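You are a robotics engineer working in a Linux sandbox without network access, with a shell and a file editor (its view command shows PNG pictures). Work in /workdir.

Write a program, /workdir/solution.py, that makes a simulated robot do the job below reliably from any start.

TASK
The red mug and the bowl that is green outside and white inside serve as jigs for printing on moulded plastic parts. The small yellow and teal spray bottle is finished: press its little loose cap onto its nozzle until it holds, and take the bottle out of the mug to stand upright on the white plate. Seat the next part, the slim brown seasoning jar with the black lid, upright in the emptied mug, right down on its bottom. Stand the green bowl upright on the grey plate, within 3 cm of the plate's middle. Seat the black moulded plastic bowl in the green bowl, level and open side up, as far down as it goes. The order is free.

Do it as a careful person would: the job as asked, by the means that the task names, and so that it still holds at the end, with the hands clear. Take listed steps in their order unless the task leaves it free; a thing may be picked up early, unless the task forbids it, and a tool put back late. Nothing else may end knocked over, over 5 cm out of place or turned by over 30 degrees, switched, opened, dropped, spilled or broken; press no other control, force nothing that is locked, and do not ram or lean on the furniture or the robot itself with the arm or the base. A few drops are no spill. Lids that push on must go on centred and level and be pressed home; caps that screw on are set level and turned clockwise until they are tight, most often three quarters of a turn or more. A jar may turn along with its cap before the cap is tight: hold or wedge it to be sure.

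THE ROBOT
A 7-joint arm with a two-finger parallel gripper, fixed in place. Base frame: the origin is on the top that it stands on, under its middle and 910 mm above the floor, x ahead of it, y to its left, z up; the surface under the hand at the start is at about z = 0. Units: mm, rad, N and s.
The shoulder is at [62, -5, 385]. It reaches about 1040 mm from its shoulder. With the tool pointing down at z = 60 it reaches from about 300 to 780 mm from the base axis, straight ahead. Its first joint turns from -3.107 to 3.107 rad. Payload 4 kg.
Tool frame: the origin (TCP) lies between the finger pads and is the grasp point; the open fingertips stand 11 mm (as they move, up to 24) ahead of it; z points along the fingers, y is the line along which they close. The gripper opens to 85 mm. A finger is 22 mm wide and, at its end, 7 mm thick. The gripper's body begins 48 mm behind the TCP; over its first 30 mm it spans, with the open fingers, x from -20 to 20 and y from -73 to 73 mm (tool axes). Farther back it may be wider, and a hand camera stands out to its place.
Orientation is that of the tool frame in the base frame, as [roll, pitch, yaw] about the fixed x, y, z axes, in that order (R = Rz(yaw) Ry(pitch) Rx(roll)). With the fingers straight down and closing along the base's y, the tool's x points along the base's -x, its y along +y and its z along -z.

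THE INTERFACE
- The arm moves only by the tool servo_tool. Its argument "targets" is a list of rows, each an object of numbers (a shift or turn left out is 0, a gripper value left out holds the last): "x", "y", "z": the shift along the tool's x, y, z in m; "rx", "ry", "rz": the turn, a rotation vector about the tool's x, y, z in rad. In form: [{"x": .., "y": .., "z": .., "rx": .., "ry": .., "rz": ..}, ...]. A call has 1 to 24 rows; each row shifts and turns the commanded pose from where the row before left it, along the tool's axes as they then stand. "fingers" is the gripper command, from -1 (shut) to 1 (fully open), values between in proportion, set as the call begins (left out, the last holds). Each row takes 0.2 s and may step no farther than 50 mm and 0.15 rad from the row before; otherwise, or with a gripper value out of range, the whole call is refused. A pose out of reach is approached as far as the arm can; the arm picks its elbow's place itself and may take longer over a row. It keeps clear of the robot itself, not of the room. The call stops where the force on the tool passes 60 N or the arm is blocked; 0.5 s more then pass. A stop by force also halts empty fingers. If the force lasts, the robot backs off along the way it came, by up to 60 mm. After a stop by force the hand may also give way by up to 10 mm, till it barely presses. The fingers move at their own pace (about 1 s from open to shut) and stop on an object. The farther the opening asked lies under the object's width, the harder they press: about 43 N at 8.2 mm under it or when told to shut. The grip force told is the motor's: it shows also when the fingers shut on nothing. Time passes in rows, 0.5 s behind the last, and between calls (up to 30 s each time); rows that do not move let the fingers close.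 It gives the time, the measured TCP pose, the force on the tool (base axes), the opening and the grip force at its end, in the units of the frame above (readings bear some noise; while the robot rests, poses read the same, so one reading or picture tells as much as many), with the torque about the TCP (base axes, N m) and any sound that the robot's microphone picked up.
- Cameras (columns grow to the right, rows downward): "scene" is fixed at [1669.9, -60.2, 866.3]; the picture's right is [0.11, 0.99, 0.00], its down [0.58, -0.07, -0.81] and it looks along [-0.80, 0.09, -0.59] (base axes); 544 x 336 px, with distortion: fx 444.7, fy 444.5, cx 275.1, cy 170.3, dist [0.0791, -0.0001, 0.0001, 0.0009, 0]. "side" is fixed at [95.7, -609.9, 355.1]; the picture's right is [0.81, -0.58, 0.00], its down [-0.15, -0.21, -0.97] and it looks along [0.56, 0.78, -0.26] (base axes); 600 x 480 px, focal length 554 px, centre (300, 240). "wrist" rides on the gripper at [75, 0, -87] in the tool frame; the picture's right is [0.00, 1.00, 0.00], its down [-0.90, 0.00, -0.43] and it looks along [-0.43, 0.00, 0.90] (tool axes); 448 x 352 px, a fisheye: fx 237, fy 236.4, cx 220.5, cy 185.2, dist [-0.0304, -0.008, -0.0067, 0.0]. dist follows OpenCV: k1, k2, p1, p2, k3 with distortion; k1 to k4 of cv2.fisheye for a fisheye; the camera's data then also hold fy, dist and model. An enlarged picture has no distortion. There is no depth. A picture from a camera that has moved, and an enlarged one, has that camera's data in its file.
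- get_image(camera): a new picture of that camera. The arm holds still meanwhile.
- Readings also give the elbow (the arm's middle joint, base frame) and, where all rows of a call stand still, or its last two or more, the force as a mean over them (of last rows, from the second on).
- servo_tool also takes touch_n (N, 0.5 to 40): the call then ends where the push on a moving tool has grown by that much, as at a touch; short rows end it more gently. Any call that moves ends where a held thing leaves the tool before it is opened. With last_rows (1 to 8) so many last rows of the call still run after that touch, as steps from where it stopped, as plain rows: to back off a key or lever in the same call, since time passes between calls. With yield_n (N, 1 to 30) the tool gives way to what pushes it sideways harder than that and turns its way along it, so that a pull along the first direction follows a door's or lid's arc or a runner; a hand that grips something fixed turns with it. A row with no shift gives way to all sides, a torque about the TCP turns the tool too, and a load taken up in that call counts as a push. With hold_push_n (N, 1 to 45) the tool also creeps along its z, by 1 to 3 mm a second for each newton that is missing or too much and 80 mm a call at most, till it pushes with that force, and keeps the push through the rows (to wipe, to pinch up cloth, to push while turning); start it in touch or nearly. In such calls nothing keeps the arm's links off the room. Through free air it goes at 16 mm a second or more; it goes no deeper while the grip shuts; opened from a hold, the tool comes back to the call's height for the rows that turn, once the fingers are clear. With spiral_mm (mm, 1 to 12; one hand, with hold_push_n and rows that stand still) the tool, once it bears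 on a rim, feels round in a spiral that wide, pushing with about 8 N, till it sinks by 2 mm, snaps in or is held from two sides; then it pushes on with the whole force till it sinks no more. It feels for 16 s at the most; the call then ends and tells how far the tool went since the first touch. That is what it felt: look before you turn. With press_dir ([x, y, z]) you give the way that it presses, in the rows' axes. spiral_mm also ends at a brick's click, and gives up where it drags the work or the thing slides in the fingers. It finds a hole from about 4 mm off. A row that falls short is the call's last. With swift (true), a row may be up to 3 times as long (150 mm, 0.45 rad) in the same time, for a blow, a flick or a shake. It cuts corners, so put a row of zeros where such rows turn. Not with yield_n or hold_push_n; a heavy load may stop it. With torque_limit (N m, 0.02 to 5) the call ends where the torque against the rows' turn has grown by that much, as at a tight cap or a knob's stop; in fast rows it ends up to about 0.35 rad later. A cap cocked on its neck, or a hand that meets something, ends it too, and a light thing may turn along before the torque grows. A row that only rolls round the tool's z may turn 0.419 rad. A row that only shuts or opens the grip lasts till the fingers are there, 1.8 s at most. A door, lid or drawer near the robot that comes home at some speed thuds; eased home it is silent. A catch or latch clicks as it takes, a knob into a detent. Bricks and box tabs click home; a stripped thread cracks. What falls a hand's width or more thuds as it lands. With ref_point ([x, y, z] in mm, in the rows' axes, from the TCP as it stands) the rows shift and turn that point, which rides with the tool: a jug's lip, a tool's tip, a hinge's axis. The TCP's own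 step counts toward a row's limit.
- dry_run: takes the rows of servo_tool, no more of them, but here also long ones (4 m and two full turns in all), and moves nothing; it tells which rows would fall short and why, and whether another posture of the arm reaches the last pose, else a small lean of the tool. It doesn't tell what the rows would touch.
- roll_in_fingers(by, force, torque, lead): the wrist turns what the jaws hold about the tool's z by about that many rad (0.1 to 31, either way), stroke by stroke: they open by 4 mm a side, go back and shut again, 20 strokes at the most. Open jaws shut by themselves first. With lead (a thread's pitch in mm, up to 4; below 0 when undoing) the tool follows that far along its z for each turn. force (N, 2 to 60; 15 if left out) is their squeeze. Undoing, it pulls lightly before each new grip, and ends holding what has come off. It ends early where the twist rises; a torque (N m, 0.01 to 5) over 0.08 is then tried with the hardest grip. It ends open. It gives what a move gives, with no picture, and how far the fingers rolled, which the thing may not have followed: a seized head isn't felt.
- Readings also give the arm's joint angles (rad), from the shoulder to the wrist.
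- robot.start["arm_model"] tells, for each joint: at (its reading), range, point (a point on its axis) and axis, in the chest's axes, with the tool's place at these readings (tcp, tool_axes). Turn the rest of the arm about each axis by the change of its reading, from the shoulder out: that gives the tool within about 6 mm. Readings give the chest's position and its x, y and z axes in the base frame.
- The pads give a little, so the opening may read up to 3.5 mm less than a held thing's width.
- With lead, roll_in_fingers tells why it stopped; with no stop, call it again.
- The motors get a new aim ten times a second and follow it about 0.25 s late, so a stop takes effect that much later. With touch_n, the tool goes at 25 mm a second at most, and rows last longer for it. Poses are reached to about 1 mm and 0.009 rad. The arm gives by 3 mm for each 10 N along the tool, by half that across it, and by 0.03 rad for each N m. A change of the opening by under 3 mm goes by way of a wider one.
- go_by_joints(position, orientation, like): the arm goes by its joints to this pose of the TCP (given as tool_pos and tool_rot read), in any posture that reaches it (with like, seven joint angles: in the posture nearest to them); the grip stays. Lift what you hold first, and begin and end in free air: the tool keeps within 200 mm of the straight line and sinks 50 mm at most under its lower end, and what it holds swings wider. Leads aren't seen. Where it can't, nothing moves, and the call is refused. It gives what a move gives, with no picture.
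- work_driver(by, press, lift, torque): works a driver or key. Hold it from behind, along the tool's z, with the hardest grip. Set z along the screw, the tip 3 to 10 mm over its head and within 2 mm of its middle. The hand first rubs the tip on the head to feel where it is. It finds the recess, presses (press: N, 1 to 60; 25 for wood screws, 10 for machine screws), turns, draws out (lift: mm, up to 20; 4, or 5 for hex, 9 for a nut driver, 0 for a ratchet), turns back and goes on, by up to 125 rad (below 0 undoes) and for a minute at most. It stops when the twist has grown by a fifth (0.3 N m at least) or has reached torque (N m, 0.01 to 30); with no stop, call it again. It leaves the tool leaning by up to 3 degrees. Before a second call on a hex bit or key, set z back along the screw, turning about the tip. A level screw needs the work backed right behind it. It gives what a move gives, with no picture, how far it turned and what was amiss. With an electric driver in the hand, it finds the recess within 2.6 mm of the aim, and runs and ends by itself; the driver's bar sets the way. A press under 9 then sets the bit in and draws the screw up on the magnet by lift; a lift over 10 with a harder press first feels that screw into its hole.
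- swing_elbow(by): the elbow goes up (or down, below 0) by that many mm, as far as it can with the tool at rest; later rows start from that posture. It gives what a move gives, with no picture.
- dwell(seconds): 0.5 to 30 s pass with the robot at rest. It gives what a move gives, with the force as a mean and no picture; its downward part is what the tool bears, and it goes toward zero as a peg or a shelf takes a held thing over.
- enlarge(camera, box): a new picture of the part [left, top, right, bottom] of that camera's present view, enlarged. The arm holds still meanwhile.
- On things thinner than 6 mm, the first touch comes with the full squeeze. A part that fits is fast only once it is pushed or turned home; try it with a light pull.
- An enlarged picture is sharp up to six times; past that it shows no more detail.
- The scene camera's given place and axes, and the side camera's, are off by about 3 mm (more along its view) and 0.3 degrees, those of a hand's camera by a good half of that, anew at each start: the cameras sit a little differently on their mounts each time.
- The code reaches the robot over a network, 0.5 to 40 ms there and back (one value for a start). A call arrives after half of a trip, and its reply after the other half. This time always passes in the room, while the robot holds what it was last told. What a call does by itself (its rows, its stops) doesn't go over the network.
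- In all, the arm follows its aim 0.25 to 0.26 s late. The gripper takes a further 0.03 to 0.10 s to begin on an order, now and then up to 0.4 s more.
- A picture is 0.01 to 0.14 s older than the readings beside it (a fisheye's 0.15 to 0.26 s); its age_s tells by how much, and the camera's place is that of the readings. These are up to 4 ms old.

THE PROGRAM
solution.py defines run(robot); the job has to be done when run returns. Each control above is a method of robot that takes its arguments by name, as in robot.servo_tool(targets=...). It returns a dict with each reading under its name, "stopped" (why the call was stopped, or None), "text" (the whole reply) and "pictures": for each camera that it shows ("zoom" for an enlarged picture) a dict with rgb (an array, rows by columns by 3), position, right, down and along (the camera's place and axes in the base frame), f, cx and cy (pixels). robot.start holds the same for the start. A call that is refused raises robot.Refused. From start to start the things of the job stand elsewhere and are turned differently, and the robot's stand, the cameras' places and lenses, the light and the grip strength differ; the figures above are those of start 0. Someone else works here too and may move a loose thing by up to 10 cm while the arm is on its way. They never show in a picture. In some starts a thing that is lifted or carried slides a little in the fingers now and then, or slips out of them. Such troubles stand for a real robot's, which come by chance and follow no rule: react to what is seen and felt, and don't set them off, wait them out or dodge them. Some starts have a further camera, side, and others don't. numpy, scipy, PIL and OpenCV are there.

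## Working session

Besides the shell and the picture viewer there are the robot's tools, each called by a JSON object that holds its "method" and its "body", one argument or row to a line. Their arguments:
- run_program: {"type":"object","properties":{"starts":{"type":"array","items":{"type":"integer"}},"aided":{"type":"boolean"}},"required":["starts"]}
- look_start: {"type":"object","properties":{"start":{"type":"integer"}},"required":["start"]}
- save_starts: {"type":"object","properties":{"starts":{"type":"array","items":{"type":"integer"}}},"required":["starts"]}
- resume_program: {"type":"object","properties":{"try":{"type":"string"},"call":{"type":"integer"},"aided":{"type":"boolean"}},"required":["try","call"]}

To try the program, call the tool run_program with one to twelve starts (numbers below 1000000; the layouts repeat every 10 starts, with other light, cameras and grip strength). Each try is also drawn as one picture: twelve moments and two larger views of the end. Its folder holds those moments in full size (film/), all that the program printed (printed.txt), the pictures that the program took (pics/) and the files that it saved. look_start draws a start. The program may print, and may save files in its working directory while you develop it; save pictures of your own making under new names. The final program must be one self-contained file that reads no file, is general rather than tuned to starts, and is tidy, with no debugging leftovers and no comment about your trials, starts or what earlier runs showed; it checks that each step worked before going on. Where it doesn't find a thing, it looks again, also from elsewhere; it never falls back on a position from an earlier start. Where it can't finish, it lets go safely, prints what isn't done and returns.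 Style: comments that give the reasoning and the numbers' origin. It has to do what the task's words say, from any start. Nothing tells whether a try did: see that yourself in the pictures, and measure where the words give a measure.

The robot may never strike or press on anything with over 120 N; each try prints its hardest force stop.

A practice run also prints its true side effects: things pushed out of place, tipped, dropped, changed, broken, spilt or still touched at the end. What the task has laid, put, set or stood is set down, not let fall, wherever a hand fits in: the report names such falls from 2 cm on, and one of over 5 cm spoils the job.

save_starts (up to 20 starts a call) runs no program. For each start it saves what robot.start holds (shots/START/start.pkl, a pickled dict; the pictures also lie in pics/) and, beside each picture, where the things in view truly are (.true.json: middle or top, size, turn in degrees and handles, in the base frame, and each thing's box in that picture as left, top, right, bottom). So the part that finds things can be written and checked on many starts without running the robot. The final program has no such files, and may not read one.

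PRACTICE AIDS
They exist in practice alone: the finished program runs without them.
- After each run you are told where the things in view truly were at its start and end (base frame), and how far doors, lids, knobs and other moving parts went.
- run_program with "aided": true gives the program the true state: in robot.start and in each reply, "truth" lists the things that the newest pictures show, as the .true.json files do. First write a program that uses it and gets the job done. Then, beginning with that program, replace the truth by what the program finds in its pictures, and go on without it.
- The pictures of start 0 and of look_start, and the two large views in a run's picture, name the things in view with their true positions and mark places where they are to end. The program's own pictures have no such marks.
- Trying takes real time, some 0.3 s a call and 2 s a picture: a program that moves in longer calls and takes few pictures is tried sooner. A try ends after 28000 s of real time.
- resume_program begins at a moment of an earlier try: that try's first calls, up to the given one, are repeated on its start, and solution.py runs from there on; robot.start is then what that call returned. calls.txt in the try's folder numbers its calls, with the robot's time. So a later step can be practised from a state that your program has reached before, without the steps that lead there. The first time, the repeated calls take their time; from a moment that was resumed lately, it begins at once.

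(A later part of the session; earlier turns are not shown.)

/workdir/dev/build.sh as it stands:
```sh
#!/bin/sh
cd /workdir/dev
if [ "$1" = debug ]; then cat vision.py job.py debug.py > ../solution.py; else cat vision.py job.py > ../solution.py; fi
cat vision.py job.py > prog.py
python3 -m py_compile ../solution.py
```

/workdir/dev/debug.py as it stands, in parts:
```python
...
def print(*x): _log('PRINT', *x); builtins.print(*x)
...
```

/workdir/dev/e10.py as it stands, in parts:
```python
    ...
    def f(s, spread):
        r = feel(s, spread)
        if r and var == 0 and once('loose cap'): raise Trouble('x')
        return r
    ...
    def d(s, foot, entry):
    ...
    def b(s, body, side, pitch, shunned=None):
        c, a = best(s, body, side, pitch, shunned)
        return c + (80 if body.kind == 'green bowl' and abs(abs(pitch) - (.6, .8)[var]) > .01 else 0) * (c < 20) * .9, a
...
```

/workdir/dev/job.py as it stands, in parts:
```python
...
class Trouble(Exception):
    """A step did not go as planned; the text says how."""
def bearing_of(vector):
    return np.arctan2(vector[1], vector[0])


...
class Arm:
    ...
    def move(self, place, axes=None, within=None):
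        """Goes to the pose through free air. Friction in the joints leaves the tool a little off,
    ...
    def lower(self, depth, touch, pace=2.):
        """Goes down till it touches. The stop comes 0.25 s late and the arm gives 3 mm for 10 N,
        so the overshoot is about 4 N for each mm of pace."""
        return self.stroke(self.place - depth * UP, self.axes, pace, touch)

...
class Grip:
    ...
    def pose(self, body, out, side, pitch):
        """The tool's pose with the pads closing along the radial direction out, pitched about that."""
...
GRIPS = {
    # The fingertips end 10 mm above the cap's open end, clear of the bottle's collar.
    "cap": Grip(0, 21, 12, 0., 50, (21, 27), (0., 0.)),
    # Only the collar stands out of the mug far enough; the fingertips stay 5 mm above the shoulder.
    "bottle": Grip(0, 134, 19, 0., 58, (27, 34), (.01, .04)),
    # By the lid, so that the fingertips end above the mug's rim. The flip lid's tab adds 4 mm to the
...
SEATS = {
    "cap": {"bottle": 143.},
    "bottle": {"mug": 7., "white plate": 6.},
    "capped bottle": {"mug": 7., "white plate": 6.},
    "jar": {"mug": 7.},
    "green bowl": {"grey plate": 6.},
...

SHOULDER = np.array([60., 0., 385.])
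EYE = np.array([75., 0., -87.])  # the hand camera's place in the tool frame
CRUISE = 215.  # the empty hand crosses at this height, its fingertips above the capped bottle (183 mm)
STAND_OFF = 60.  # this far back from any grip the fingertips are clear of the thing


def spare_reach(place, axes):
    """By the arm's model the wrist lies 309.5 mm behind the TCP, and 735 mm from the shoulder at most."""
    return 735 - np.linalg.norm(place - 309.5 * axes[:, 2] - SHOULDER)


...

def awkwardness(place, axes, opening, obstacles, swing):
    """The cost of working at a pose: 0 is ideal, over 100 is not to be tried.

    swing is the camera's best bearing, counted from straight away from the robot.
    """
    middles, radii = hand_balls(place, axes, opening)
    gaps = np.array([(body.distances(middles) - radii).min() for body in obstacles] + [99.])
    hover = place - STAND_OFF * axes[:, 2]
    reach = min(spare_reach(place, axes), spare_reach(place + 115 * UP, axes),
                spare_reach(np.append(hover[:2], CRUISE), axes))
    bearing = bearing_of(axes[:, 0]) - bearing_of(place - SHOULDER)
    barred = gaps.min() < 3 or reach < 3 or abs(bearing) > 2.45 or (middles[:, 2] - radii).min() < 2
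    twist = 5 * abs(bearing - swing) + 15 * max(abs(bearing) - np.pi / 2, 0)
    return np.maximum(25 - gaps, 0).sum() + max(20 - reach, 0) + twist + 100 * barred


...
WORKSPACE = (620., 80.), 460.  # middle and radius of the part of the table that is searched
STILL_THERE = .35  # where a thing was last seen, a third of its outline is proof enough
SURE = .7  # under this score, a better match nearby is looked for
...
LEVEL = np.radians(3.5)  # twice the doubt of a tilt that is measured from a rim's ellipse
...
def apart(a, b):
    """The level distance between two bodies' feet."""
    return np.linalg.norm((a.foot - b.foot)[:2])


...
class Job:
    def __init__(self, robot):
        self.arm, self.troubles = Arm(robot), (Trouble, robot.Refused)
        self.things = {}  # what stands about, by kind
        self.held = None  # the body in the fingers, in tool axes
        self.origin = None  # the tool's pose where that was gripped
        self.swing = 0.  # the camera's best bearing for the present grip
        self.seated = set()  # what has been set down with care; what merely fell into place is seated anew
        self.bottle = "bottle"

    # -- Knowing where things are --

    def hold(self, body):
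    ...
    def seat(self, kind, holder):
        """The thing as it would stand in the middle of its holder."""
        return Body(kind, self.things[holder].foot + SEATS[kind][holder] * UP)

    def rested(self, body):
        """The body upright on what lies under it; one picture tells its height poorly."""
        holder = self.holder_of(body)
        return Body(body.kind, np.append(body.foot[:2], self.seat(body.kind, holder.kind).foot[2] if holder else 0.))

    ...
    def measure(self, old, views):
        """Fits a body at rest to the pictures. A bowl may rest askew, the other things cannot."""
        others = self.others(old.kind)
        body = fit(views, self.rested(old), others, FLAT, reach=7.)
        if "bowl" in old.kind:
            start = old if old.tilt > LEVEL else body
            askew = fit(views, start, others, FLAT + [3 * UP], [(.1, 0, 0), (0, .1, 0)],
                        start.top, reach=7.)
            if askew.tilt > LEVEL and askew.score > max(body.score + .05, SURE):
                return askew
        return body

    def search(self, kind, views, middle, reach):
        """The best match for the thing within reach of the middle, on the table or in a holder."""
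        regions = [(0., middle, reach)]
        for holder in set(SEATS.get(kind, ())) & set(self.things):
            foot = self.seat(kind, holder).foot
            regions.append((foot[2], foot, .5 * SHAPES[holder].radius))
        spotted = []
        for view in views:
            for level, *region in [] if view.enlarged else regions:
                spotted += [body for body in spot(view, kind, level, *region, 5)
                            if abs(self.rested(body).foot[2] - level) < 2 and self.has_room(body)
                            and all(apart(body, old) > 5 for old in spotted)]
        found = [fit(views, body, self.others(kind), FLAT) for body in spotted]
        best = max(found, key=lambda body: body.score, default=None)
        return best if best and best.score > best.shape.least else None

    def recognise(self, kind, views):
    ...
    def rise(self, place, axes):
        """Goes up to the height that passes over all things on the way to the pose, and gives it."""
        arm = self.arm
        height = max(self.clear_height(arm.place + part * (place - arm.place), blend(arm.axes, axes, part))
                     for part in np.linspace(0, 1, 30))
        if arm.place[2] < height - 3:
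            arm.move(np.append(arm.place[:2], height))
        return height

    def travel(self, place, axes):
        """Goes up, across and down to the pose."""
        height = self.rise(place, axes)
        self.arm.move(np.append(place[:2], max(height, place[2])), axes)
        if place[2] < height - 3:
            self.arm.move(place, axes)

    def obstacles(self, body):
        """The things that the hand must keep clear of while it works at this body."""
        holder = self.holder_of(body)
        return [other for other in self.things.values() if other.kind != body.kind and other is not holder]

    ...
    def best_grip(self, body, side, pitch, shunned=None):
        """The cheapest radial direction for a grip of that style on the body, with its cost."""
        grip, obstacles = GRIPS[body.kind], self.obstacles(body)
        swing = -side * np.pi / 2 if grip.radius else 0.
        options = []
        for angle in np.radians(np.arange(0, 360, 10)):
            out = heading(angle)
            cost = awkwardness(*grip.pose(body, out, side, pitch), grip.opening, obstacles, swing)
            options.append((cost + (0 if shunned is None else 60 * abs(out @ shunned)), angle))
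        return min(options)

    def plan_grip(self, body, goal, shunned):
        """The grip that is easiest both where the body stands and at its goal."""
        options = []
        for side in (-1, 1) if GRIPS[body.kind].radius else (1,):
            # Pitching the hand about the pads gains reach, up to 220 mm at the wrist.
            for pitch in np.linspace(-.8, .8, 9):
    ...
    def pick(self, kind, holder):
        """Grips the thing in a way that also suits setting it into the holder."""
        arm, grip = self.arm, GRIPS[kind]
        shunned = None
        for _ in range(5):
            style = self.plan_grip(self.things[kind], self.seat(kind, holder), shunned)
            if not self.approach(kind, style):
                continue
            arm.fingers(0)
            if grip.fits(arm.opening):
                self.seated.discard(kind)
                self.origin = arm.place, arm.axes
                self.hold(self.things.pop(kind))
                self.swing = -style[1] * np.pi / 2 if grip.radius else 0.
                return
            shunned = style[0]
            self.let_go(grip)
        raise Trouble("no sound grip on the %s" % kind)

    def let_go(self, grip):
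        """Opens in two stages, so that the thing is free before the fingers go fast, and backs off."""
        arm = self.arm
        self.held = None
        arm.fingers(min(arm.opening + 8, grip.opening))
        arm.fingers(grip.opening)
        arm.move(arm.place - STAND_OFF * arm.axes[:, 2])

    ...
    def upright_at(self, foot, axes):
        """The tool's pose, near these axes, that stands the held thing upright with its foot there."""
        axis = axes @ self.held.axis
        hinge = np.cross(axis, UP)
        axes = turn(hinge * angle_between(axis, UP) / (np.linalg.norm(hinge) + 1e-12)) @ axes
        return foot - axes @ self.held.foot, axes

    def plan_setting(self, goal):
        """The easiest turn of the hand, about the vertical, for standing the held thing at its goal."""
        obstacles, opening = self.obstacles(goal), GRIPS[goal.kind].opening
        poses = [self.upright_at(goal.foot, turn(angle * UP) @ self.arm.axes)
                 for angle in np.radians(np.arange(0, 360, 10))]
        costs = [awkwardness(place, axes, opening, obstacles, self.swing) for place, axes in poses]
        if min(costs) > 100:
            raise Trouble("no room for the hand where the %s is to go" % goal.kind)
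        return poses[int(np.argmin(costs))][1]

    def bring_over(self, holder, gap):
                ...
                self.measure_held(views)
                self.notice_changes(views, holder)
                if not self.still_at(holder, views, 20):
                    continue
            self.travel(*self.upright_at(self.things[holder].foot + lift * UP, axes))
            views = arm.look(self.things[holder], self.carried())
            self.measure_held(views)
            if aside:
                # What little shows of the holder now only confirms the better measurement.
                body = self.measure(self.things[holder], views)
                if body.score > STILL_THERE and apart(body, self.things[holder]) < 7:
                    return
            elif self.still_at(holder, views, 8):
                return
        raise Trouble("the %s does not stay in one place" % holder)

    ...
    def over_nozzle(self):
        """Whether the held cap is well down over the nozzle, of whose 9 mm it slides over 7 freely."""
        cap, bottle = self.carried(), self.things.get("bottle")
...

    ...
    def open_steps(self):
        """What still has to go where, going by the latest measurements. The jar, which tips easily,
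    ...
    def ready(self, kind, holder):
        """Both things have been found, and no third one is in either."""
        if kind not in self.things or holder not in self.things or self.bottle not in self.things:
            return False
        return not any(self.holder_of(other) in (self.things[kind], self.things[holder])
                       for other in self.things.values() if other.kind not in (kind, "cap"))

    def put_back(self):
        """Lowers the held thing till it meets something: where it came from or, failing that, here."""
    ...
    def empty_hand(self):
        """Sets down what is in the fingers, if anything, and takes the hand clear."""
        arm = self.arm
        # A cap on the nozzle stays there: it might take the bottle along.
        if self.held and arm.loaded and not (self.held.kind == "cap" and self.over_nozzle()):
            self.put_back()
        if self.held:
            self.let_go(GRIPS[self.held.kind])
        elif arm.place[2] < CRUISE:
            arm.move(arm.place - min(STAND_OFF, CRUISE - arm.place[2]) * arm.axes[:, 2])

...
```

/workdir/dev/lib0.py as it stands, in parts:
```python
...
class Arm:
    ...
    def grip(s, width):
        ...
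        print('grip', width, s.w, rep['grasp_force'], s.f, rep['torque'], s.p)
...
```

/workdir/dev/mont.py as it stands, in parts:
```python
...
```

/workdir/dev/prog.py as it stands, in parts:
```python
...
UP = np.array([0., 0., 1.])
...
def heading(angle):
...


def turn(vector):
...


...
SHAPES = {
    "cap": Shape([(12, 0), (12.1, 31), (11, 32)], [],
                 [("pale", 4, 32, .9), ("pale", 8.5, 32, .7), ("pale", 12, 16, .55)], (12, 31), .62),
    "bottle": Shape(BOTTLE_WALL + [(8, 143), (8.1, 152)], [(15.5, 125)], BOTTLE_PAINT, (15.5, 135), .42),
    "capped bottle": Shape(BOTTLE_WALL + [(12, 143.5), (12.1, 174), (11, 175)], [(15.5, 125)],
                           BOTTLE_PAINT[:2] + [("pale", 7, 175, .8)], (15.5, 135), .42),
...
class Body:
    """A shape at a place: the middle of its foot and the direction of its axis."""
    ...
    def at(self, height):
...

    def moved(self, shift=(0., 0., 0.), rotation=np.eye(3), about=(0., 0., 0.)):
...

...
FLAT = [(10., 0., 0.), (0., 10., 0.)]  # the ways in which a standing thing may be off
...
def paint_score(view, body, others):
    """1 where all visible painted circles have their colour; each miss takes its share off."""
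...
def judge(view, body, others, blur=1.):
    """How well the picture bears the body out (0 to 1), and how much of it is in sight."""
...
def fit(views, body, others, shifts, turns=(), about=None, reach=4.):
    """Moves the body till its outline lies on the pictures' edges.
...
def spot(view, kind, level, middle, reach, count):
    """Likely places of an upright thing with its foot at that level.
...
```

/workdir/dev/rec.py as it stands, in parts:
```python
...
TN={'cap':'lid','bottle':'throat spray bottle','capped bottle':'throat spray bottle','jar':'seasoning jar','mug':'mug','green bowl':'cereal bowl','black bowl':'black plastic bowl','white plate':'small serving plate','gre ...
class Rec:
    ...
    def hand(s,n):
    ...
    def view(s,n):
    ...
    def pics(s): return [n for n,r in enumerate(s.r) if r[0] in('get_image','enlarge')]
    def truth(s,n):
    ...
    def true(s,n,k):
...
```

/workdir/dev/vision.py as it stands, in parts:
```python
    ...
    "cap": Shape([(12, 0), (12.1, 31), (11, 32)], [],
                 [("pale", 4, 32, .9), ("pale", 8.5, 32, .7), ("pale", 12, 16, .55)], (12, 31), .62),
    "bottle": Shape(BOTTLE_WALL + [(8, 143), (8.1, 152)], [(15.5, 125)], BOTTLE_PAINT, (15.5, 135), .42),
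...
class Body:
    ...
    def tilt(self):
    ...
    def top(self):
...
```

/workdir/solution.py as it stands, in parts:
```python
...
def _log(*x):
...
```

```bash
cd /workdir/dev; python3 - <<'E'
s=open('job.py').read()
def rep(a,b):
    global s
    assert s.count(a)==1,a
    s=s.replace(a,b)
rep('''        """Fits a body at rest to the pictures. A bowl may rest askew, the other things cannot."""
        others = self.others(old.kind)
        body = fit(views, self.rested(old), others, FLAT, reach=7.)
        if "bowl" in old.kind:
            start = old if old.tilt > LEVEL else body
            askew = fit(views, start, others, FLAT + [3 * UP], [(.1, 0, 0), (0, .1, 0)],
                        start.top, reach=7.)
            if askew.tilt > LEVEL and askew.score > max(body.score + .05, SURE):
                return askew
        return body
''','''        """Fits a body at rest to the pictures."""
        body = fit(views, self.rested(old), self.others(old.kind), FLAT, reach=7.)
        return self.or_askew(body, [old if old.tilt > LEVEL else body], views)

    def or_askew(self, upright, guesses, views):
        """The upright body, unless it is a bowl and a tilted one near a guess matches clearly better."""
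        if "bowl" not in upright.kind:
            return upright
        fits = [fit(views, guess, self.others(guess.kind), FLAT + [3 * UP], [(.1, 0, 0), (0, .1, 0)], guess.top, 7.)
                for guess in guesses]
        better = [body for body in fits if body.tilt > LEVEL and body.score > max(upright.score + .05, SURE)]
        return max(better, key=lambda body: body.score, default=upright)
''')
rep('''        found = [fit(views, body, self.others(kind), FLAT) for body in spotted]
        best = max(found, key=lambda body: body.score, default=None)
        return best if best and best.score > best.shape.least else None
''','''        found = sorted((fit(views, body, self.others(kind), FLAT) for body in spotted), key=lambda body: -body.score)
        if found and found[0].score < SURE:
            # A bowl that leans on a plate's rim, or lies askew in the other, tilts by some 0.4 rad.
            found[0] = self.or_askew(found[0], [body.moved(10 * UP, turn(.4 * heading(angle)), body.top)
                                                for body in found[:3] for angle in np.arange(6) * np.pi / 3], views)
        return found[0] if found and found[0].score > SHAPES[kind].least else None
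''')
open('job.py','w').write(s)
E
./build.sh debug; cat > r2.py <<'E'
from rec import *
import time
class J(Job):
    def __init__(s): s.things={}; s.held=None
def surveys(R):
    P=[n for n in R.pics() if R.r[n][0]=='get_image']
    return [(a,b) for a,b in zip(P,P[1:]) if np.linalg.norm(R.hand(a)[0]-(700,100,300))<10 and R.hand(a)[2]>20]
def test(R,ab,kind):
    j=J(); n=ab[-1]; T=R.truth(n+2)
    for k in ('white plate','grey plate','green bowl','black bowl','mug','jar'):
        if k!=kind and TN[k] in T and T[TN[k]]['tilt']<8: j.things[k]=R.true(n+2,k)
    t=time.time(); b=j.search(kind,[R.view(n) for n in ab],*WORKSPACE); x=T[TN[kind]]
    return '%s %d %s true %s t%d -> %s  %.1fs'%(R.d[-8:],n,kind,x['centre'],x['tilt'],b and 'err %s tilt %.0f sc %.2f'%(b.at(x['size'][2]/2)-x['centre'],np.degrees(b.tilt),b.score),time.time()-t)
if __name__=='__main__':
  for s in (101,102,103,104,106):
    R=Rec('021_start%d'%s); last=None
    for ab in surveys(R):
        for k in ('green bowl','black bowl'):
            x=R.truth(ab[-1]+2)[TN[k]]
            if x['tilt']>4 and (k,x['centre'])!=last: print(test(R,ab,k)); last=(k,x['centre'])
E
python3 r2.py
```

```text
start101 465 green bowl true [844.0, 137.0, 45.0] t23 -> err [ 0.1 -0.  -0.9] tilt 24 sc 0.75  4.0s
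start101 512 green bowl true [845.0, 134.0, 45.0] t25 -> err [-0.3  1.3 -0.4] tilt 26 sc 0.77  3.7s
start101 656 green bowl true [845.0, 136.0, 45.0] t24 -> err [ 0.5  0.  -1.5] tilt 24 sc 0.77  3.7s
start101 781 green bowl true [844.0, 136.0, 45.0] t24 -> err [ 0.7  0.  -1.5] tilt 25 sc 0.79  3.7s
start101 907 green bowl true [843.0, 136.0, 45.0] t24 -> err [ 0.9 -0.1 -1.8] tilt 25 sc 0.76  3.5s
start101 907 black bowl true [809.0, 266.0, 52.0] t31 -> err [ 0.7  1.3 -3.6] tilt 31 sc 0.84  2.9s
start102 266 black bowl true [894.0, 19.0, 79.0] t26 -> None  3.0s
start103 348 green bowl true [825.0, 38.0, 47.0] t30 -> err [2.7 1.3 6.4] tilt 31 sc 0.86  4.0s
start104 298 black bowl true [797.0, 23.0, 80.0] t26 -> err [ 1.8 -0.1 -0.9] tilt 27 sc 0.94  3.1s
start106 394 green bowl true [893.0, 152.0, 37.0] t6 -> err [ 2.8  2.8 -3. ] tilt 0 sc 0.85  1.7s
start106 453 black bowl true [883.0, 154.0, 72.0] t22 -> err [ 1.4  2.9 -1. ] tilt 25 sc 0.73  3.1s
```

```bash
cd /workdir/dev; cat > r3.py <<'E'
from r2 import *
R=Rec('021_start102'); ab=surveys(R)[-1]; n=ab[-1]; V=[R.view(n) for n in ab]; j=J()
for k in ('white plate','grey plate','green bowl','mug','jar'): j.things[k]=R.true(n,k)
k='black bowl'; f=j.seat(k,'green bowl')
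for v in V: print([b.foot for b in spot(v,k,34.5,f.foot,37,5)],[b.foot for b in spot(v,k,0,*WORKSPACE,5)])
for a in np.arange(6)*np.pi/3:
    g=f.moved(10*UP,turn(.4*heading(a)),f.top); b=fit(V,g,j.others(k),FLAT+[3*UP],[(.1,0,0),(0,.1,0)],g.top,7.)
    b2=fit(V,g,j.others(k),FLAT+[3*UP],[(.1,0,0),(0,.1,0)],g.top,14.)
    print(round(a,1),b.at(30),round(np.degrees(b.tilt)),round(b.score,2),'|',b2.at(30),round(np.degrees(b2.tilt)),round(b2.score,2),[np.round(judge(v,b2,j.others(k)),2) for v in V],[paint_score(v,b2,j.others(k)) for v in V])
E
python3 r3.py
```

```text
[array([896.3,  15.8,  34.5]), array([861.3,  25.8,  34.5])] [array([909.8,  -0.2,   0. ]), array([1039.8,  124.8,    0. ]), array([867.3,  24.8,   0. ]), array([1042.3,  252.3,    0. ]), array([1039.8,  182.3,    0. ])]
[array([876.3,  18.3,  34.5])] [array([899.8,   7.3,   0. ]), array([862.3, 244.8,   0. ]), array([347.3, -57.7,   0. ]), array([304.8, 167.3,   0. ]), array([887.3, -10.2,   0. ])]
0.0 [889.9  18.7  79.1] 21 0.71 | [891.3  16.3  79. ] 25 0.8 [array([0.8, 0.9]), array([1. , 0.1])] [1.0, 1.0]
1.0 [874.6  11.3  75.3] 24 0.36 | [894.9  14.3  76.9] 24 0.76 [array([0.8, 0.8]), array([0.9, 0.1])] [1.0, 1.0]
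2.1 [874.3  -2.1  74.1] 25 0.44 | [880.1  -1.2  72.7] 10 0.39 [array([0.4, 1. ]), array([0.5, 0.2])] [1.0, 1.0]
3.1 [894.3   0.1  76.7] 20 0.38 | [894.2   0.3  76.5] 20 0.38 [array([0.4, 1. ]), array([0.8, 0.1])] [np.float32(0.7744874), 1.0]
4.2 [894.7   0.2  74.7] 10 0.44 | [894.8  -0.2  74.8] 10 0.43 [array([0.4, 1. ]), array([0.7, 0.2])] [np.float32(0.8036621), 1.0]
5.2 [892.5  15.3  79.5] 25 0.82 | [892.6  15.1  72.3] 24 0.84 [array([0.8, 0.8]), array([0.7, 0.2])] [1.0, 1.0]
```

```bash
cd /workdir/dev; python3 - <<'E'
s=open('job.py').read()
def rep(a,b):
    global s
    assert s.count(a)==1,a
    s=s.replace(a,b)
rep('''        regions = [(0., middle, reach)]
        for holder in set(SEATS.get(kind, ())) & set(self.things):
            foot = self.seat(kind, holder).foot
            regions.append((foot[2], foot, .5 * SHAPES[holder].radius))
''','''        regions, seats = [(0., middle, reach)], []
        for holder in set(SEATS.get(kind, ())) & set(self.things):
            seats.append(self.seat(kind, holder))
            regions.append((seats[-1].foot[2], seats[-1].foot, .5 * SHAPES[holder].radius))
''')
rep('''            found[0] = self.or_askew(found[0], [body.moved(10 * UP, turn(.4 * heading(angle)), body.top)
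                                                for body in found[:3] for angle in np.arange(6) * np.pi / 3], views)
''','''            guesses = [body.moved(10 * UP, turn(.4 * heading(angle)), body.top)
                       for body in found[:3] + seats for angle in np.arange(6) * np.pi / 3]
            found[0] = self.or_askew(found[0], guesses, views)
''')
rep("guess.top, 7.)","guess.top, 10.)")
open('job.py','w').write(s)
E
./build.sh debug; python3 r2.py; cat > r4.py <<'E'
from r2 import *
for d in sorted(glob.glob('/workdir/runs/020*')+glob.glob('/workdir/runs/013*'))[int(sys.argv[1])::2]:
    R=Rec(d); ab=surveys(R)[-1]; print(test(R,ab,'green bowl'))
E
(python3 r4.py 0 > /tmp/a0 &  python3 r4.py 1 > /tmp/a1; wait); cat /tmp/a0 /tmp/a1 | cut -c1-130
```

```text
start101 465 green bowl true [844.0, 137.0, 45.0] t23 -> err [ 0.  -0.  -0.8] tilt 24 sc 0.75  6.2s
start101 512 green bowl true [845.0, 134.0, 45.0] t25 -> err [-0.3  1.4 -0.5] tilt 26 sc 0.77  5.9s
start101 656 green bowl true [845.0, 136.0, 45.0] t24 -> err [ 0.6  0.1 -1.7] tilt 24 sc 0.77  5.9s
start101 781 green bowl true [844.0, 136.0, 45.0] t24 -> err [ 0.7  0.4 -1.8] tilt 24 sc 0.79  5.9s
start101 907 green bowl true [843.0, 136.0, 45.0] t24 -> err [ 0.9 -0.1 -1.8] tilt 25 sc 0.76  5.6s
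start101 907 black bowl true [809.0, 266.0, 52.0] t31 -> err [ 0.7  1.3 -3.6] tilt 31 sc 0.84  3.8s
start102 266 black bowl true [894.0, 19.0, 79.0] t26 -> err [-1.5 -3.5 -6.7] tilt 24 sc 0.84  4.8s
start103 348 green bowl true [825.0, 38.0, 47.0] t30 -> err [2.7 1.3 6.5] tilt 31 sc 0.86  6.4s
start104 298 black bowl true [797.0, 23.0, 80.0] t26 -> err [ 1.8  0.3 -0.8] tilt 27 sc 0.94  5.0s
start106 394 green bowl true [893.0, 152.0, 37.0] t6 -> err [ 2.8  2.8 -3. ] tilt 0 sc 0.85  2.1s
start106 453 black bowl true [883.0, 154.0, 72.0] t22 -> err [ 1.8  2.9 -1.4] tilt 24 sc 0.72  4.7s
_start70 201 green bowl true [842.0, -40.0, 40.0] t0 -> None  7.2s
_start72 182 green bowl true [890.0, 11.0, 40.0] t0 -> None  6.0s
_start74 265 green bowl true [794.0, 11.0, 40.0] t0 -> None  5.0s
_start76 187 green bowl true [895.0, 8.0, 40.0] t0 -> None  7.3s
_start78 185 green bowl true [842.0, 13.0, 40.0] t0 -> None  7.1s
_start82 191 green bowl true [892.0, 13.0, 40.0] t0 -> None  5.5s
_start90 197 green bowl true [841.0, -39.0, 40.0] t0 -> None  5.5s
_start92 194 green bowl true [894.0, 10.0, 40.0] t0 -> None  5.5s
_start94 206 green bowl true [791.0, 11.0, 40.0] t0 -> None  6.3s
_start96 190 green bowl true [891.0, 10.0, 40.0] t0 -> None  7.0s
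_start98 195 green bowl true [840.0, 10.0, 40.0] t0 -> err [-13.8  -9.4  10. ] tilt 9 sc 0.79  6.4s
_start71 199 green bowl true [842.0, 9.0, 40.0] t0 -> None  5.2s
_start73 200 green bowl true [848.0, -82.0, 40.0] t0 -> None  5.0s
_start75 249 green bowl true [844.0, 11.0, 40.0] t0 -> None  7.1s
_start77 206 green bowl true [846.0, 8.0, 40.0] t0 -> None  5.2s
_start79 185 green bowl true [893.0, 12.0, 40.0] t0 -> None  5.1s
_start84 207 green bowl true [794.0, 11.0, 40.0] t0 -> None  4.6s
_start91 219 green bowl true [840.0, 9.0, 40.0] t0 -> None  6.6s
_start93 222 green bowl true [853.0, -78.0, 40.0] t0 -> None  6.5s
_start95 213 green bowl true [843.0, 11.0, 40.0] t0 -> None  6.0s
_start97 207 green bowl true [841.0, 12.0, 40.0] t0 -> None  5.3s
_start99 214 green bowl true [891.0, 13.0, 40.0] t0 -> None  5.2s
```

```bash
cd /workdir/dev; python3 - <<'E'
s=open('r2.py').read()
s=s.replace("sc %.2f'%(b.at(x['size'][2]/2)-x['centre'],np.degrees(b.tilt),b.score)","sc %.2f shares %s'%(b.at(x['size'][2]/2)-x['centre'],np.degrees(b.tilt),b.score,[round(judge(R.view(n),b,j.others(kind))[1],2).item() for n in ab])")
s=s.replace("round(judge(R.view(n),b,j.others(kind))[1],2).item()","round(float(judge(R.view(n),b,j.others(kind))[1]),2)")
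open('r2.py','w').write(s)
E
python3 r2.py | cut -c1-150 & python3 -c "
from r2 import *
R=Rec('020_start98'); print(test(R,surveys(R)[-1],'green bowl'))" > /tmp/a0; wait; cat /tmp/a0
```

```text
start101 465 green bowl true [844.0, 137.0, 45.0] t23 -> err [ 0.  -0.  -0.8] tilt 24 sc 0.75 shares [1.0, 0.26]  5.0s
start101 512 green bowl true [845.0, 134.0, 45.0] t25 -> err [-0.3  1.4 -0.5] tilt 26 sc 0.77 shares [1.0, 0.23]  4.5s
start101 656 green bowl true [845.0, 136.0, 45.0] t24 -> err [ 0.6  0.1 -1.7] tilt 24 sc 0.77 shares [1.0, 0.25]  4.5s
start101 781 green bowl true [844.0, 136.0, 45.0] t24 -> err [ 0.7  0.4 -1.8] tilt 24 sc 0.79 shares [0.89, 0.24]  4.5s
start101 907 green bowl true [843.0, 136.0, 45.0] t24 -> err [ 0.9 -0.1 -1.8] tilt 25 sc 0.76 shares [1.0, 0.27]  4.3s
start101 907 black bowl true [809.0, 266.0, 52.0] t31 -> err [ 0.7  1.3 -3.6] tilt 31 sc 0.84 shares [1.0, 0.49]  3.0s
start102 266 black bowl true [894.0, 19.0, 79.0] t26 -> err [-1.5 -3.5 -6.7] tilt 24 sc 0.84 shares [0.77, 0.17]  3.7s
start103 348 green bowl true [825.0, 38.0, 47.0] t30 -> err [2.7 1.3 6.5] tilt 31 sc 0.86 shares [1.0, 0.42]  4.8s
start104 298 black bowl true [797.0, 23.0, 80.0] t26 -> err [ 1.8  0.3 -0.8] tilt 27 sc 0.94 shares [0.83, 0.34]  3.8s
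start106 394 green bowl true [893.0, 152.0, 37.0] t6 -> err [ 2.8  2.8 -3. ] tilt 0 sc 0.85 shares [1.0, 0.0]  1.8s
start106 453 black bowl true [883.0, 154.0, 72.0] t22 -> err [ 1.8  2.9 -1.4] tilt 24 sc 0.72 shares [0.79, 0.0]  2.5s
_start98 195 green bowl true [840.0, 10.0, 40.0] t0 -> err [-13.8  -9.4  10. ] tilt 9 sc 0.79 shares [0.22, 0.3]  5.3s
```

```bash
cd /workdir; python3 - <<'E'
import glob,re
from collections import defaultdict
D=defaultdict(list)
for f in sorted(glob.glob('runs/013*/log.txt')+glob.glob('runs/02*/log.txt')):
    for l in open(f):
        if 'take_stock -> ' in l: break
        m=re.search(r"search '([a-z ]+)' .*460.*-> (None|<.*sc ([\d.]+))",l)
        if m: D[m[1]].append(float(m[3] or 0))
for k,v in D.items(): print(k,len(v),sorted(v)[:8],max(v))
E
cd dev; python3 - <<'E'
from r2 import *
R=Rec('021_start101'); j=J()
for n in [n for n in R.pics() if 466<n<484]:
    for k in ('white plate','grey plate','black bowl','mug','jar'): j.things[k]=R.true(n,k)
    b=Body('green bowl',(844,124.5,13),(0,np.sin(.4),np.cos(.4))); print(n,R.r[n][0],np.round(judge(R.view(n),b,j.others('green bowl')),2).tolist())
E
```

```text
white plate 30 [0.95, 0.96, 0.97, 0.97, 0.98, 0.98, 0.98, 0.98] 0.98
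grey plate 30 [0.82, 0.87, 0.9, 0.91, 0.91, 0.91, 0.92, 0.92] 0.96
green bowl 30 [0.9, 0.9, 0.9, 0.91, 0.91, 0.92, 0.92, 0.92] 0.95
black bowl 30 [0.85, 0.85, 0.86, 0.86, 0.86, 0.87, 0.87, 0.87] 0.96
mug 30 [0.73, 0.73, 0.74, 0.75, 0.75, 0.76, 0.76, 0.77] 0.85
bottle 30 [0.61, 0.68, 0.69, 0.69, 0.7, 0.7, 0.71, 0.71] 0.79
jar 30 [0.54, 0.55, 0.57, 0.58, 0.61, 0.61, 0.61, 0.61] 0.75
cap 30 [0.83, 0.85, 0.86, 0.87, 0.88, 0.88, 0.89, 0.89] 0.95
469 get_image [0.83, 0.76]
474 get_image [0.79, 0.87]
477 get_image [0.85, 0.66]
478 enlarge [0.38, 0.66]
482 get_image [0.69, 0.62]
```

```bash
cd /workdir/dev; cat > r5.py <<'E'
# plans for the ten layouts, from the true start places
from rec import *
class A:
    pass
for d in sorted(glob.glob('/workdir/runs/020*')):
    R=Rec(d); j=Job.__new__(Job); j.held=None; j.things={k:R.true(8,k) for k in('white plate','grey plate','green bowl','black bowl','mug','bottle','jar','cap')}
    if 'COMPASS' in globals(): j.room=COMPASS@SHOULDER+200; j.widen_room()
    out=[]
    for k,h in (('cap','bottle'),('bottle','white plate'),('jar','mug'),('green bowl','grey plate'),('black bowl','green bowl')):
        g=j.seat(k,h); o,s,p=j.plan_grip(j.things[k],g,None); a=j.best_grip(g,s,p)
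        out.append('%d/%d/%.1f>%d(%.0f,%.0f)'%(round(np.degrees(bearing_of(o))),s,p,round(np.degrees(a[1])),j.best_grip(j.things[k],s,p)[0],a[0]))
        j.things[k]=g
    print(d[-2:],' '.join(out))
E
python3 r5.py > /tmp/before; python3 - <<'E'
s=open('job.py').read()
def rep(a,b):
    global s
    assert s.count(a)==1,a
    s=s.replace(a,b)
rep('''        """The upright body, unless it is a bowl and a tilted one near a guess matches clearly better."""
        if "bowl" not in upright.kind:
            return upright
        fits = [fit(views, guess, self.others(guess.kind), FLAT + [3 * UP], [(.1, 0, 0), (0, .1, 0)], guess.top, 10.)
                for guess in guesses]
        better = [body for body in fits if body.tilt > LEVEL and body.score > max(upright.score + .05, SURE)]
''','''        """The upright body, unless it is a bowl and a tilted one near a guess matches clearly better.
        About half of that must be in sight: a scrap of outline can be matched with any tilt."""
        if "bowl" not in upright.kind:
            return upright
        others = self.others(upright.kind)
        fits = [fit(views, guess, others, FLAT + [3 * UP], [(.1, 0, 0), (0, .1, 0)], guess.top, 10.)
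                for guess in guesses]
        better = [body for body in fits if body.tilt > LEVEL and body.score > max(upright.score + .05, SURE)
                  and max(judge(view, body, others)[1] for view in views) > .45]
''')
rep('''def spare_reach(place, axes):
    """By the arm's model the wrist lies 309.5 mm behind the TCP, and 735 mm from the shoulder at most."""
    return 735 - np.linalg.norm(place - 309.5 * axes[:, 2] - SHOULDER)
''','''def wrist(place, axes):
    """By the arm's model the wrist lies 309.5 mm behind the TCP."""
    return place - 309.5 * axes[:, 2]


def spare_reach(place, axes):
    return ARM_LENGTH - np.linalg.norm(wrist(place, axes) - SHOULDER)


def reachable(spot, height, axes):
    """The TCP's place over the spot at that height, or as high as the arm gets there."""
    x, y, z = wrist(np.append(spot[:2], 0.), axes) - SHOULDER
    return np.append(spot[:2], min(height, np.sqrt(max((ARM_LENGTH - 2) ** 2 - x * x - y * y, 0)) - z))
''')
rep('''SHOULDER = np.array([60., 0., 385.])
''','''SHOULDER = np.array([60., 0., 385.])
ARM_LENGTH = 735.  # from the shoulder to the wrist, outstretched
''')
rep('''STAND_OFF = 60.  # this far back from any grip the fingertips are clear of the thing
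''','''STAND_OFF = 60.  # this far back from any grip the fingertips are clear of the thing
COMPASS = np.array([heading(angle) for angle in np.radians(np.arange(0, 360, 10))])
''')
rep('''def awkwardness(place, axes, opening, obstacles, swing):
    """The cost of working at a pose: 0 is ideal, over 100 is not to be tried.

    swing is the camera's best bearing, counted from straight away from the robot.
    """''','''def awkwardness(place, axes, opening, obstacles, room, swing):
    """The cost of working at a pose: 0 is ideal, over 100 is not to be tried.

    room tells how far out the wrist may go toward each point of the compass.
    swing is the camera's best bearing, counted from straight away from the robot.
    """''')
rep('''    barred = gaps.min() < 3 or reach < 3 or abs(bearing) > 2.45 or (middles[:, 2] - radii).min() < 2
''','''    beyond = (COMPASS @ wrist(hover, axes) - room).max()
    barred = (gaps.min() < 3 or (middles[:, 2] - radii).min() < 2 or beyond > 0
              or reach < 3 or abs(bearing) > 2.45)
''')
rep('''        self.bottle = "bottle"

''','''        self.bottle = "bottle"
        self.room = COMPASS @ SHOULDER + 200.  # the robot's own surroundings, to begin with

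''')
rep('''        if arm.place[2] < height - 3:
            arm.move(np.append(arm.place[:2], height))
        return height
''','''        top = reachable(arm.place, height, arm.axes)
        if arm.place[2] < top[2] - 3:
            arm.move(top)
        return height
''')
rep('''        height = self.rise(place, axes)
        self.arm.move(np.append(place[:2], max(height, place[2])), axes)
        if place[2] < height - 3:
            self.arm.move(place, axes)
''','''        top = reachable(place, max(self.rise(place, axes), place[2]), axes)
        self.arm.move(top, axes)
        if place[2] < top[2] - 3:
            self.arm.move(place, axes)
''')
rep('''    def obstacles(self, body):''','''    def widen_room(self):
        """Cupboards hang over the back of the worktop and clutter stands there. The wrist keeps
        within the hull of the robot and the places where the things of the job have stood."""
        for body in self.things.values():
            self.room = np.maximum(self.room, COMPASS @ body.foot + body.shape.radius)

    def obstacles(self, body):''')
rep('''        options = []
        for angle in np.radians(np.arange(0, 360, 10)):
            out = heading(angle)
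            cost = awkwardness(*grip.pose(body, out, side, pitch), grip.opening, obstacles, swing)
            options.append((cost + (0 if shunned is None else 60 * abs(out @ shunned)), angle))
        return min(options)
''','''        costs = np.array([awkwardness(*grip.pose(body, out, side, pitch), grip.opening, obstacles, self.room, swing)
                          for out in COMPASS])
        # Where a bowl lies askew, its rim is free on the high side.
        costs += 60 * (COMPASS @ body.axis + np.sin(body.tilt))
        if shunned is not None:
            costs += 60 * abs(COMPASS @ shunned)
        return costs.min(), COMPASS[costs.argmin()]
''')
rep('''        options = []
        for side in (-1, 1) if GRIPS[body.kind].radius else (1,):
            # Pitching the hand about the pads gains reach, up to 220 mm at the wrist.
            for pitch in np.linspace(-.8, .8, 9):
                here, angle = self.best_grip(body, side, pitch, shunned)
                there = self.best_grip(goal, side, pitch)[0]
                options.append((here + there + 40 * abs(pitch) + 1000 * (max(here, there) > 100), angle, side, pitch))
        cost, angle, side, pitch = min(options)
        if cost > 1000:
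            raise Trouble("the hand cannot get at the %s" % body.kind)
        return heading(angle), side, pitch
''','''        self.widen_room()
        options = []
        for side in (-1, 1) if GRIPS[body.kind].radius else (1,):
            # A pitch about the pads gains reach; past 0.6 rad the load would hide its holder.
            for pitch in (0., .2, -.2, .4, -.4, .6, -.6):
                here, out = self.best_grip(body, side, pitch, shunned)
                there = self.best_grip(goal, side, pitch)[0]
                if max(here, there) < 100:
                    options.append((here + there + 40 * abs(pitch), (out, side, pitch)))
        if not options:
            raise Trouble("the hand cannot get at the %s" % body.kind)
        return min(options, key=lambda option: option[0])[1]
''')
rep('''            shunned = style[0]
            self.let_go(grip)
        raise''','''            shunned = style[0]
            self.let_go(grip)
        # What was seen may have been something else, so the thing is to be sought afresh.
        del self.things[kind]
        raise''')
rep('''        obstacles, opening = self.obstacles(goal), GRIPS[goal.kind].opening
        poses = [self.upright_at(goal.foot, turn(angle * UP) @ self.arm.axes)
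                 for angle in np.radians(np.arange(0, 360, 10))]
        costs = [awkwardness(place, axes, opening, obstacles, self.swing) for place, axes in poses]
''','''        self.widen_room()
        obstacles, opening = self.obstacles(goal), GRIPS[goal.kind].opening
        poses = [self.upright_at(goal.foot, turn(bearing_of(way) * UP) @ self.arm.axes) for way in COMPASS]
        costs = [awkwardness(place, axes, opening, obstacles, self.room, self.swing) for place, axes in poses]
''')
rep('''                # What little shows of the holder now only confirms the better measurement.
                body = self.measure(self.things[holder], views)
                if body.score > STILL_THERE and apart(body, self.things[holder]) < 7:
                    return
''','''                # What little shows of the holder now, if anything, only confirms the better measurement.
                old = self.things[holder]
                body, share = self.measure(old, views), judge(views[0], old, self.others(holder))[1]
                if share < .22 or body.score > STILL_THERE and apart(body, old) < 7:
                    return
''')
rep('''        """Both things have been found, and no third one is in either."""
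        if kind not in self.things or holder not in self.things or self.bottle not in self.things:
            return False
''','''        """Both things have been found, no third one is in either, and a jig that has a place of
        its own stands there."""
        if kind not in self.things or holder not in self.things or self.bottle not in self.things:
            return False
        if kind != "cap" and holder in dict(self.open_steps()):
            return False
''')
rep('''        # A cap on the nozzle stays there: it might take the bottle along.
        if self.held and arm.loaded and not (self.held.kind == "cap" and self.over_nozzle()):
            self.put_back()
''','''        if self.held and self.held.kind == "cap" and self.over_nozzle():
            # A cap on the nozzle stays there: it might take the bottle along.
            self.things["cap"] = self.seat("cap", "bottle")
        elif self.held and arm.loaded:
            self.put_back()
''')
open('job.py','w').write(s)
v=open('vision.py').read()
a='("pale", 12, 16, .55)], (12, 31), .62)'
assert v.count(a)==1
v=v.replace(a,'("pale", 12, 16, .55)], (12, 31), .72)')
open('vision.py','w').write(v)
E
./build.sh debug; sed -i 's/round(np.degrees(a\[1\]))/round(np.degrees(bearing_of(a[1])))%360/' r5.py; python3 r5.py > /tmp/after; cat /tmp/before; diff /tmp/before /tmp/after
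```

```text
90 20/1/0.0>260(20,0) -100/1/0.0>260(15,0) -80/1/0.8>260(0,6) -170/-1/0.0>140(0,4) -160/-1/0.0>140(0,4)
91 -10/1/0.0>270(8,0) -90/1/0.0>270(15,0) -70/1/0.8>270(0,6) -170/-1/0.0>140(0,4) -160/-1/0.0>140(1,4)
92 -10/1/0.0>270(8,0) -90/1/0.0>270(15,0) -70/1/0.8>270(0,6) -170/-1/0.0>150(0,12) -160/-1/0.0>150(0,5)
93 -10/1/0.0>260(9,0) -100/1/0.0>270(15,0) -70/1/0.8>260(0,6) -170/-1/0.0>130(0,4) -160/-1/0.0>130(0,4)
94 -10/1/0.0>270(8,0) -90/1/0.0>270(15,0) -70/1/0.8>270(0,6) -170/-1/0.0>140(0,4) -160/-1/0.0>140(1,4)
95 -10/1/0.0>270(8,0) -90/1/0.0>270(15,0) -60/1/0.8>270(0,6) -170/-1/0.0>140(0,4) -160/-1/0.0>140(1,4)
96 -10/1/0.0>270(8,0) -90/1/0.0>270(15,0) -60/1/0.8>270(0,6) -170/-1/0.2>130(0,5) -160/-1/0.0>150(0,5)
97 -10/1/0.0>270(8,0) -90/1/0.0>280(15,0) -60/1/0.8>270(0,6) -170/-1/0.0>140(0,4) -160/-1/0.0>140(1,4)
98 -10/1/0.0>270(8,0) -90/1/0.0>270(15,0) -70/1/0.8>270(0,6) -170/-1/0.0>140(0,4) -160/-1/0.0>140(1,4)
99 -10/1/0.0>270(8,0) -90/1/0.0>270(15,0) -70/1/0.8>270(0,6) -160/-1/0.0>150(3,12) -160/-1/0.0>150(0,5)
1,10c1,10
< 90 20/1/0.0>260(20,0) -100/1/0.0>260(15,0) -80/1/0.8>260(0,6) -170/-1/0.0>140(0,4) -160/-1/0.0>140(0,4)
< 91 -10/1/0.0>270(8,0) -90/1/0.0>270(15,0) -70/1/0.8>270(0,6) -170/-1/0.0>140(0,4) -160/-1/0.0>140(1,4)
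< 92 -10/1/0.0>270(8,0) -90/1/0.0>270(15,0) -70/1/0.8>270(0,6) -170/-1/0.0>150(0,12) -160/-1/0.0>150(0,5)
< 93 -10/1/0.0>260(9,0) -100/1/0.0>270(15,0) -70/1/0.8>260(0,6) -170/-1/0.0>130(0,4) -160/-1/0.0>130(0,4)
< 94 -10/1/0.0>270(8,0) -90/1/0.0>270(15,0) -70/1/0.8>270(0,6) -170/-1/0.0>140(0,4) -160/-1/0.0>140(1,4)
< 95 -10/1/0.0>270(8,0) -90/1/0.0>270(15,0) -60/1/0.8>270(0,6) -170/-1/0.0>140(0,4) -160/-1/0.0>140(1,4)
< 96 -10/1/0.0>270(8,0) -90/1/0.0>270(15,0) -60/1/0.8>270(0,6) -170/-1/0.2>130(0,5) -160/-1/0.0>150(0,5)
< 97 -10/1/0.0>270(8,0) -90/1/0.0>280(15,0) -60/1/0.8>270(0,6) -170/-1/0.0>140(0,4) -160/-1/0.0>140(1,4)
< 98 -10/1/0.0>270(8,0) -90/1/0.0>270(15,0) -70/1/0.8>270(0,6) -170/-1/0.0>140(0,4) -160/-1/0.0>140(1,4)
< 99 -10/1/0.0>270(8,0) -90/1/0.0>270(15,0) -70/1/0.8>270(0,6) -160/-1/0.0>150(3,12) -160/-1/0.0>150(0,5)
---
> 90 20/1/0.0>260(20,0) -100/1/0.0>260(15,0) -80/1/0.6>260(0,18) -170/-1/0.0>140(0,4) -160/-1/0.0>140(0,4)
> 91 -10/1/0.0>270(8,0) -90/1/0.0>270(15,0) -70/1/0.6>270(0,18) -170/-1/0.0>140(0,4) -160/-1/0.0>140(1,4)
> 92 -10/1/0.0>270(8,0) -90/1/0.0>270(15,0) -70/1/0.6>270(0,18) -170/-1/0.0>150(0,12) -160/-1/0.0>150(0,5)
> 93 -10/1/0.0>260(9,0) -100/1/0.0>270(15,0) -70/1/0.6>260(0,18) -170/-1/0.0>130(0,4) -160/-1/0.0>130(0,4)
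> 94 -10/1/0.0>270(8,0) -90/1/0.0>270(15,0) -70/1/0.6>270(0,18) -170/-1/0.0>140(0,4) -160/-1/0.0>140(1,4)
> 95 -10/1/0.0>270(8,0) -90/1/0.0>270(15,0) -60/1/0.6>270(0,18) -170/-1/0.0>140(0,4) -160/-1/0.0>140(1,4)
> 96 -10/1/0.0>270(8,0) -90/1/0.0>270(15,0) -60/1/0.6>270(0,18) -170/-1/0.2>130(0,5) -160/-1/0.0>150(0,5)
> 97 -10/1/0.0>270(8,0) -90/1/0.0>280(15,0) -60/1/0.6>270(0,18) -170/-1/0.0>140(0,4) -160/-1/0.0>140(1,4)
> 98 -10/1/0.0>270(8,0) -90/1/0.0>270(15,0) -70/1/0.6>270(0,18) -170/-1/0.0>140(0,4) -160/-1/0.0>140(1,4)
> 99 -10/1/0.0>270(8,0) -90/1/0.0>270(15,0) -70/1/0.6>270(0,18) -160/-1/0.0>150(3,12) -160/-1/0.0>150(0,5)
```

```bash
cd /workdir/dev; python3 - <<'E'
s=open('job.py').read()
def rep(a,b):
    global s
    assert s.count(a)==1,a
    s=s.replace(a,b)
rep('''        """Both things have been found, no third one is in either, and a jig that has a place of
        its own stands there."""
''','''        """Both things have been found, and no third one is in either."""
''')
rep('''        if kind != "cap" and holder in dict(self.open_steps()):
            return False
''','')
open('job.py','w').write(s)
E
cat > e10.py <<'E'


_run0 = run
def run(robot):
    h = int(robot.start['pictures']['wrist']['rgb'].sum()); var = h % 2; rng = np.random.default_rng(h)
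    _log('PRINT variant', var); done = set()
    def once(k):
        if k in done: return False
        done.add(k); _log('PRINT FAULT', k); return True
    feel, over, down = Job.feel_onto_nozzle, Job.bring_over, Job.set_down
    def f(s, spread):
        r = feel(s, spread)
        if r and once('loose cap'): raise Trouble('x')
        return r
    def o(s, holder, gap):
        over(s, holder, gap); k = s.held.kind
        if 'bowl' in k and var == 0 and once('back ' + k): raise Trouble('x')
    def d(s, foot, entry):
        k = s.held.kind; a = s.arm
        if k == 'green bowl' and var == 1 and once('rim green'):
            a.move(a.place + 20 * UP); a.move(*s.upright_at(foot + 45 * UP + rng.uniform(60, 125) * heading(rng.uniform(1.4, 2.1)), a.axes)); a.lower(50, 4, 3.); s.let_go(GRIPS[k]); raise Trouble('x')
        if k == 'black bowl' and once('askew'):
            a.move(*s.upright_at(foot + 42 * UP + 22 * heading(rng.uniform(0, 6.3)), a.axes)); s.let_go(GRIPS[k]); raise Trouble('x')
        return down(s, foot, entry)
    Job.feel_onto_nozzle, Job.bring_over, Job.set_down = f, o, d
    try: _run0(robot)
    finally: Job.feel_onto_nozzle, Job.bring_over, Job.set_down = feel, over, down
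E
./build.sh debug; cat e10.py >> ../solution.py; python3 -m py_compile ../solution.py
```

```text
(no output)
```

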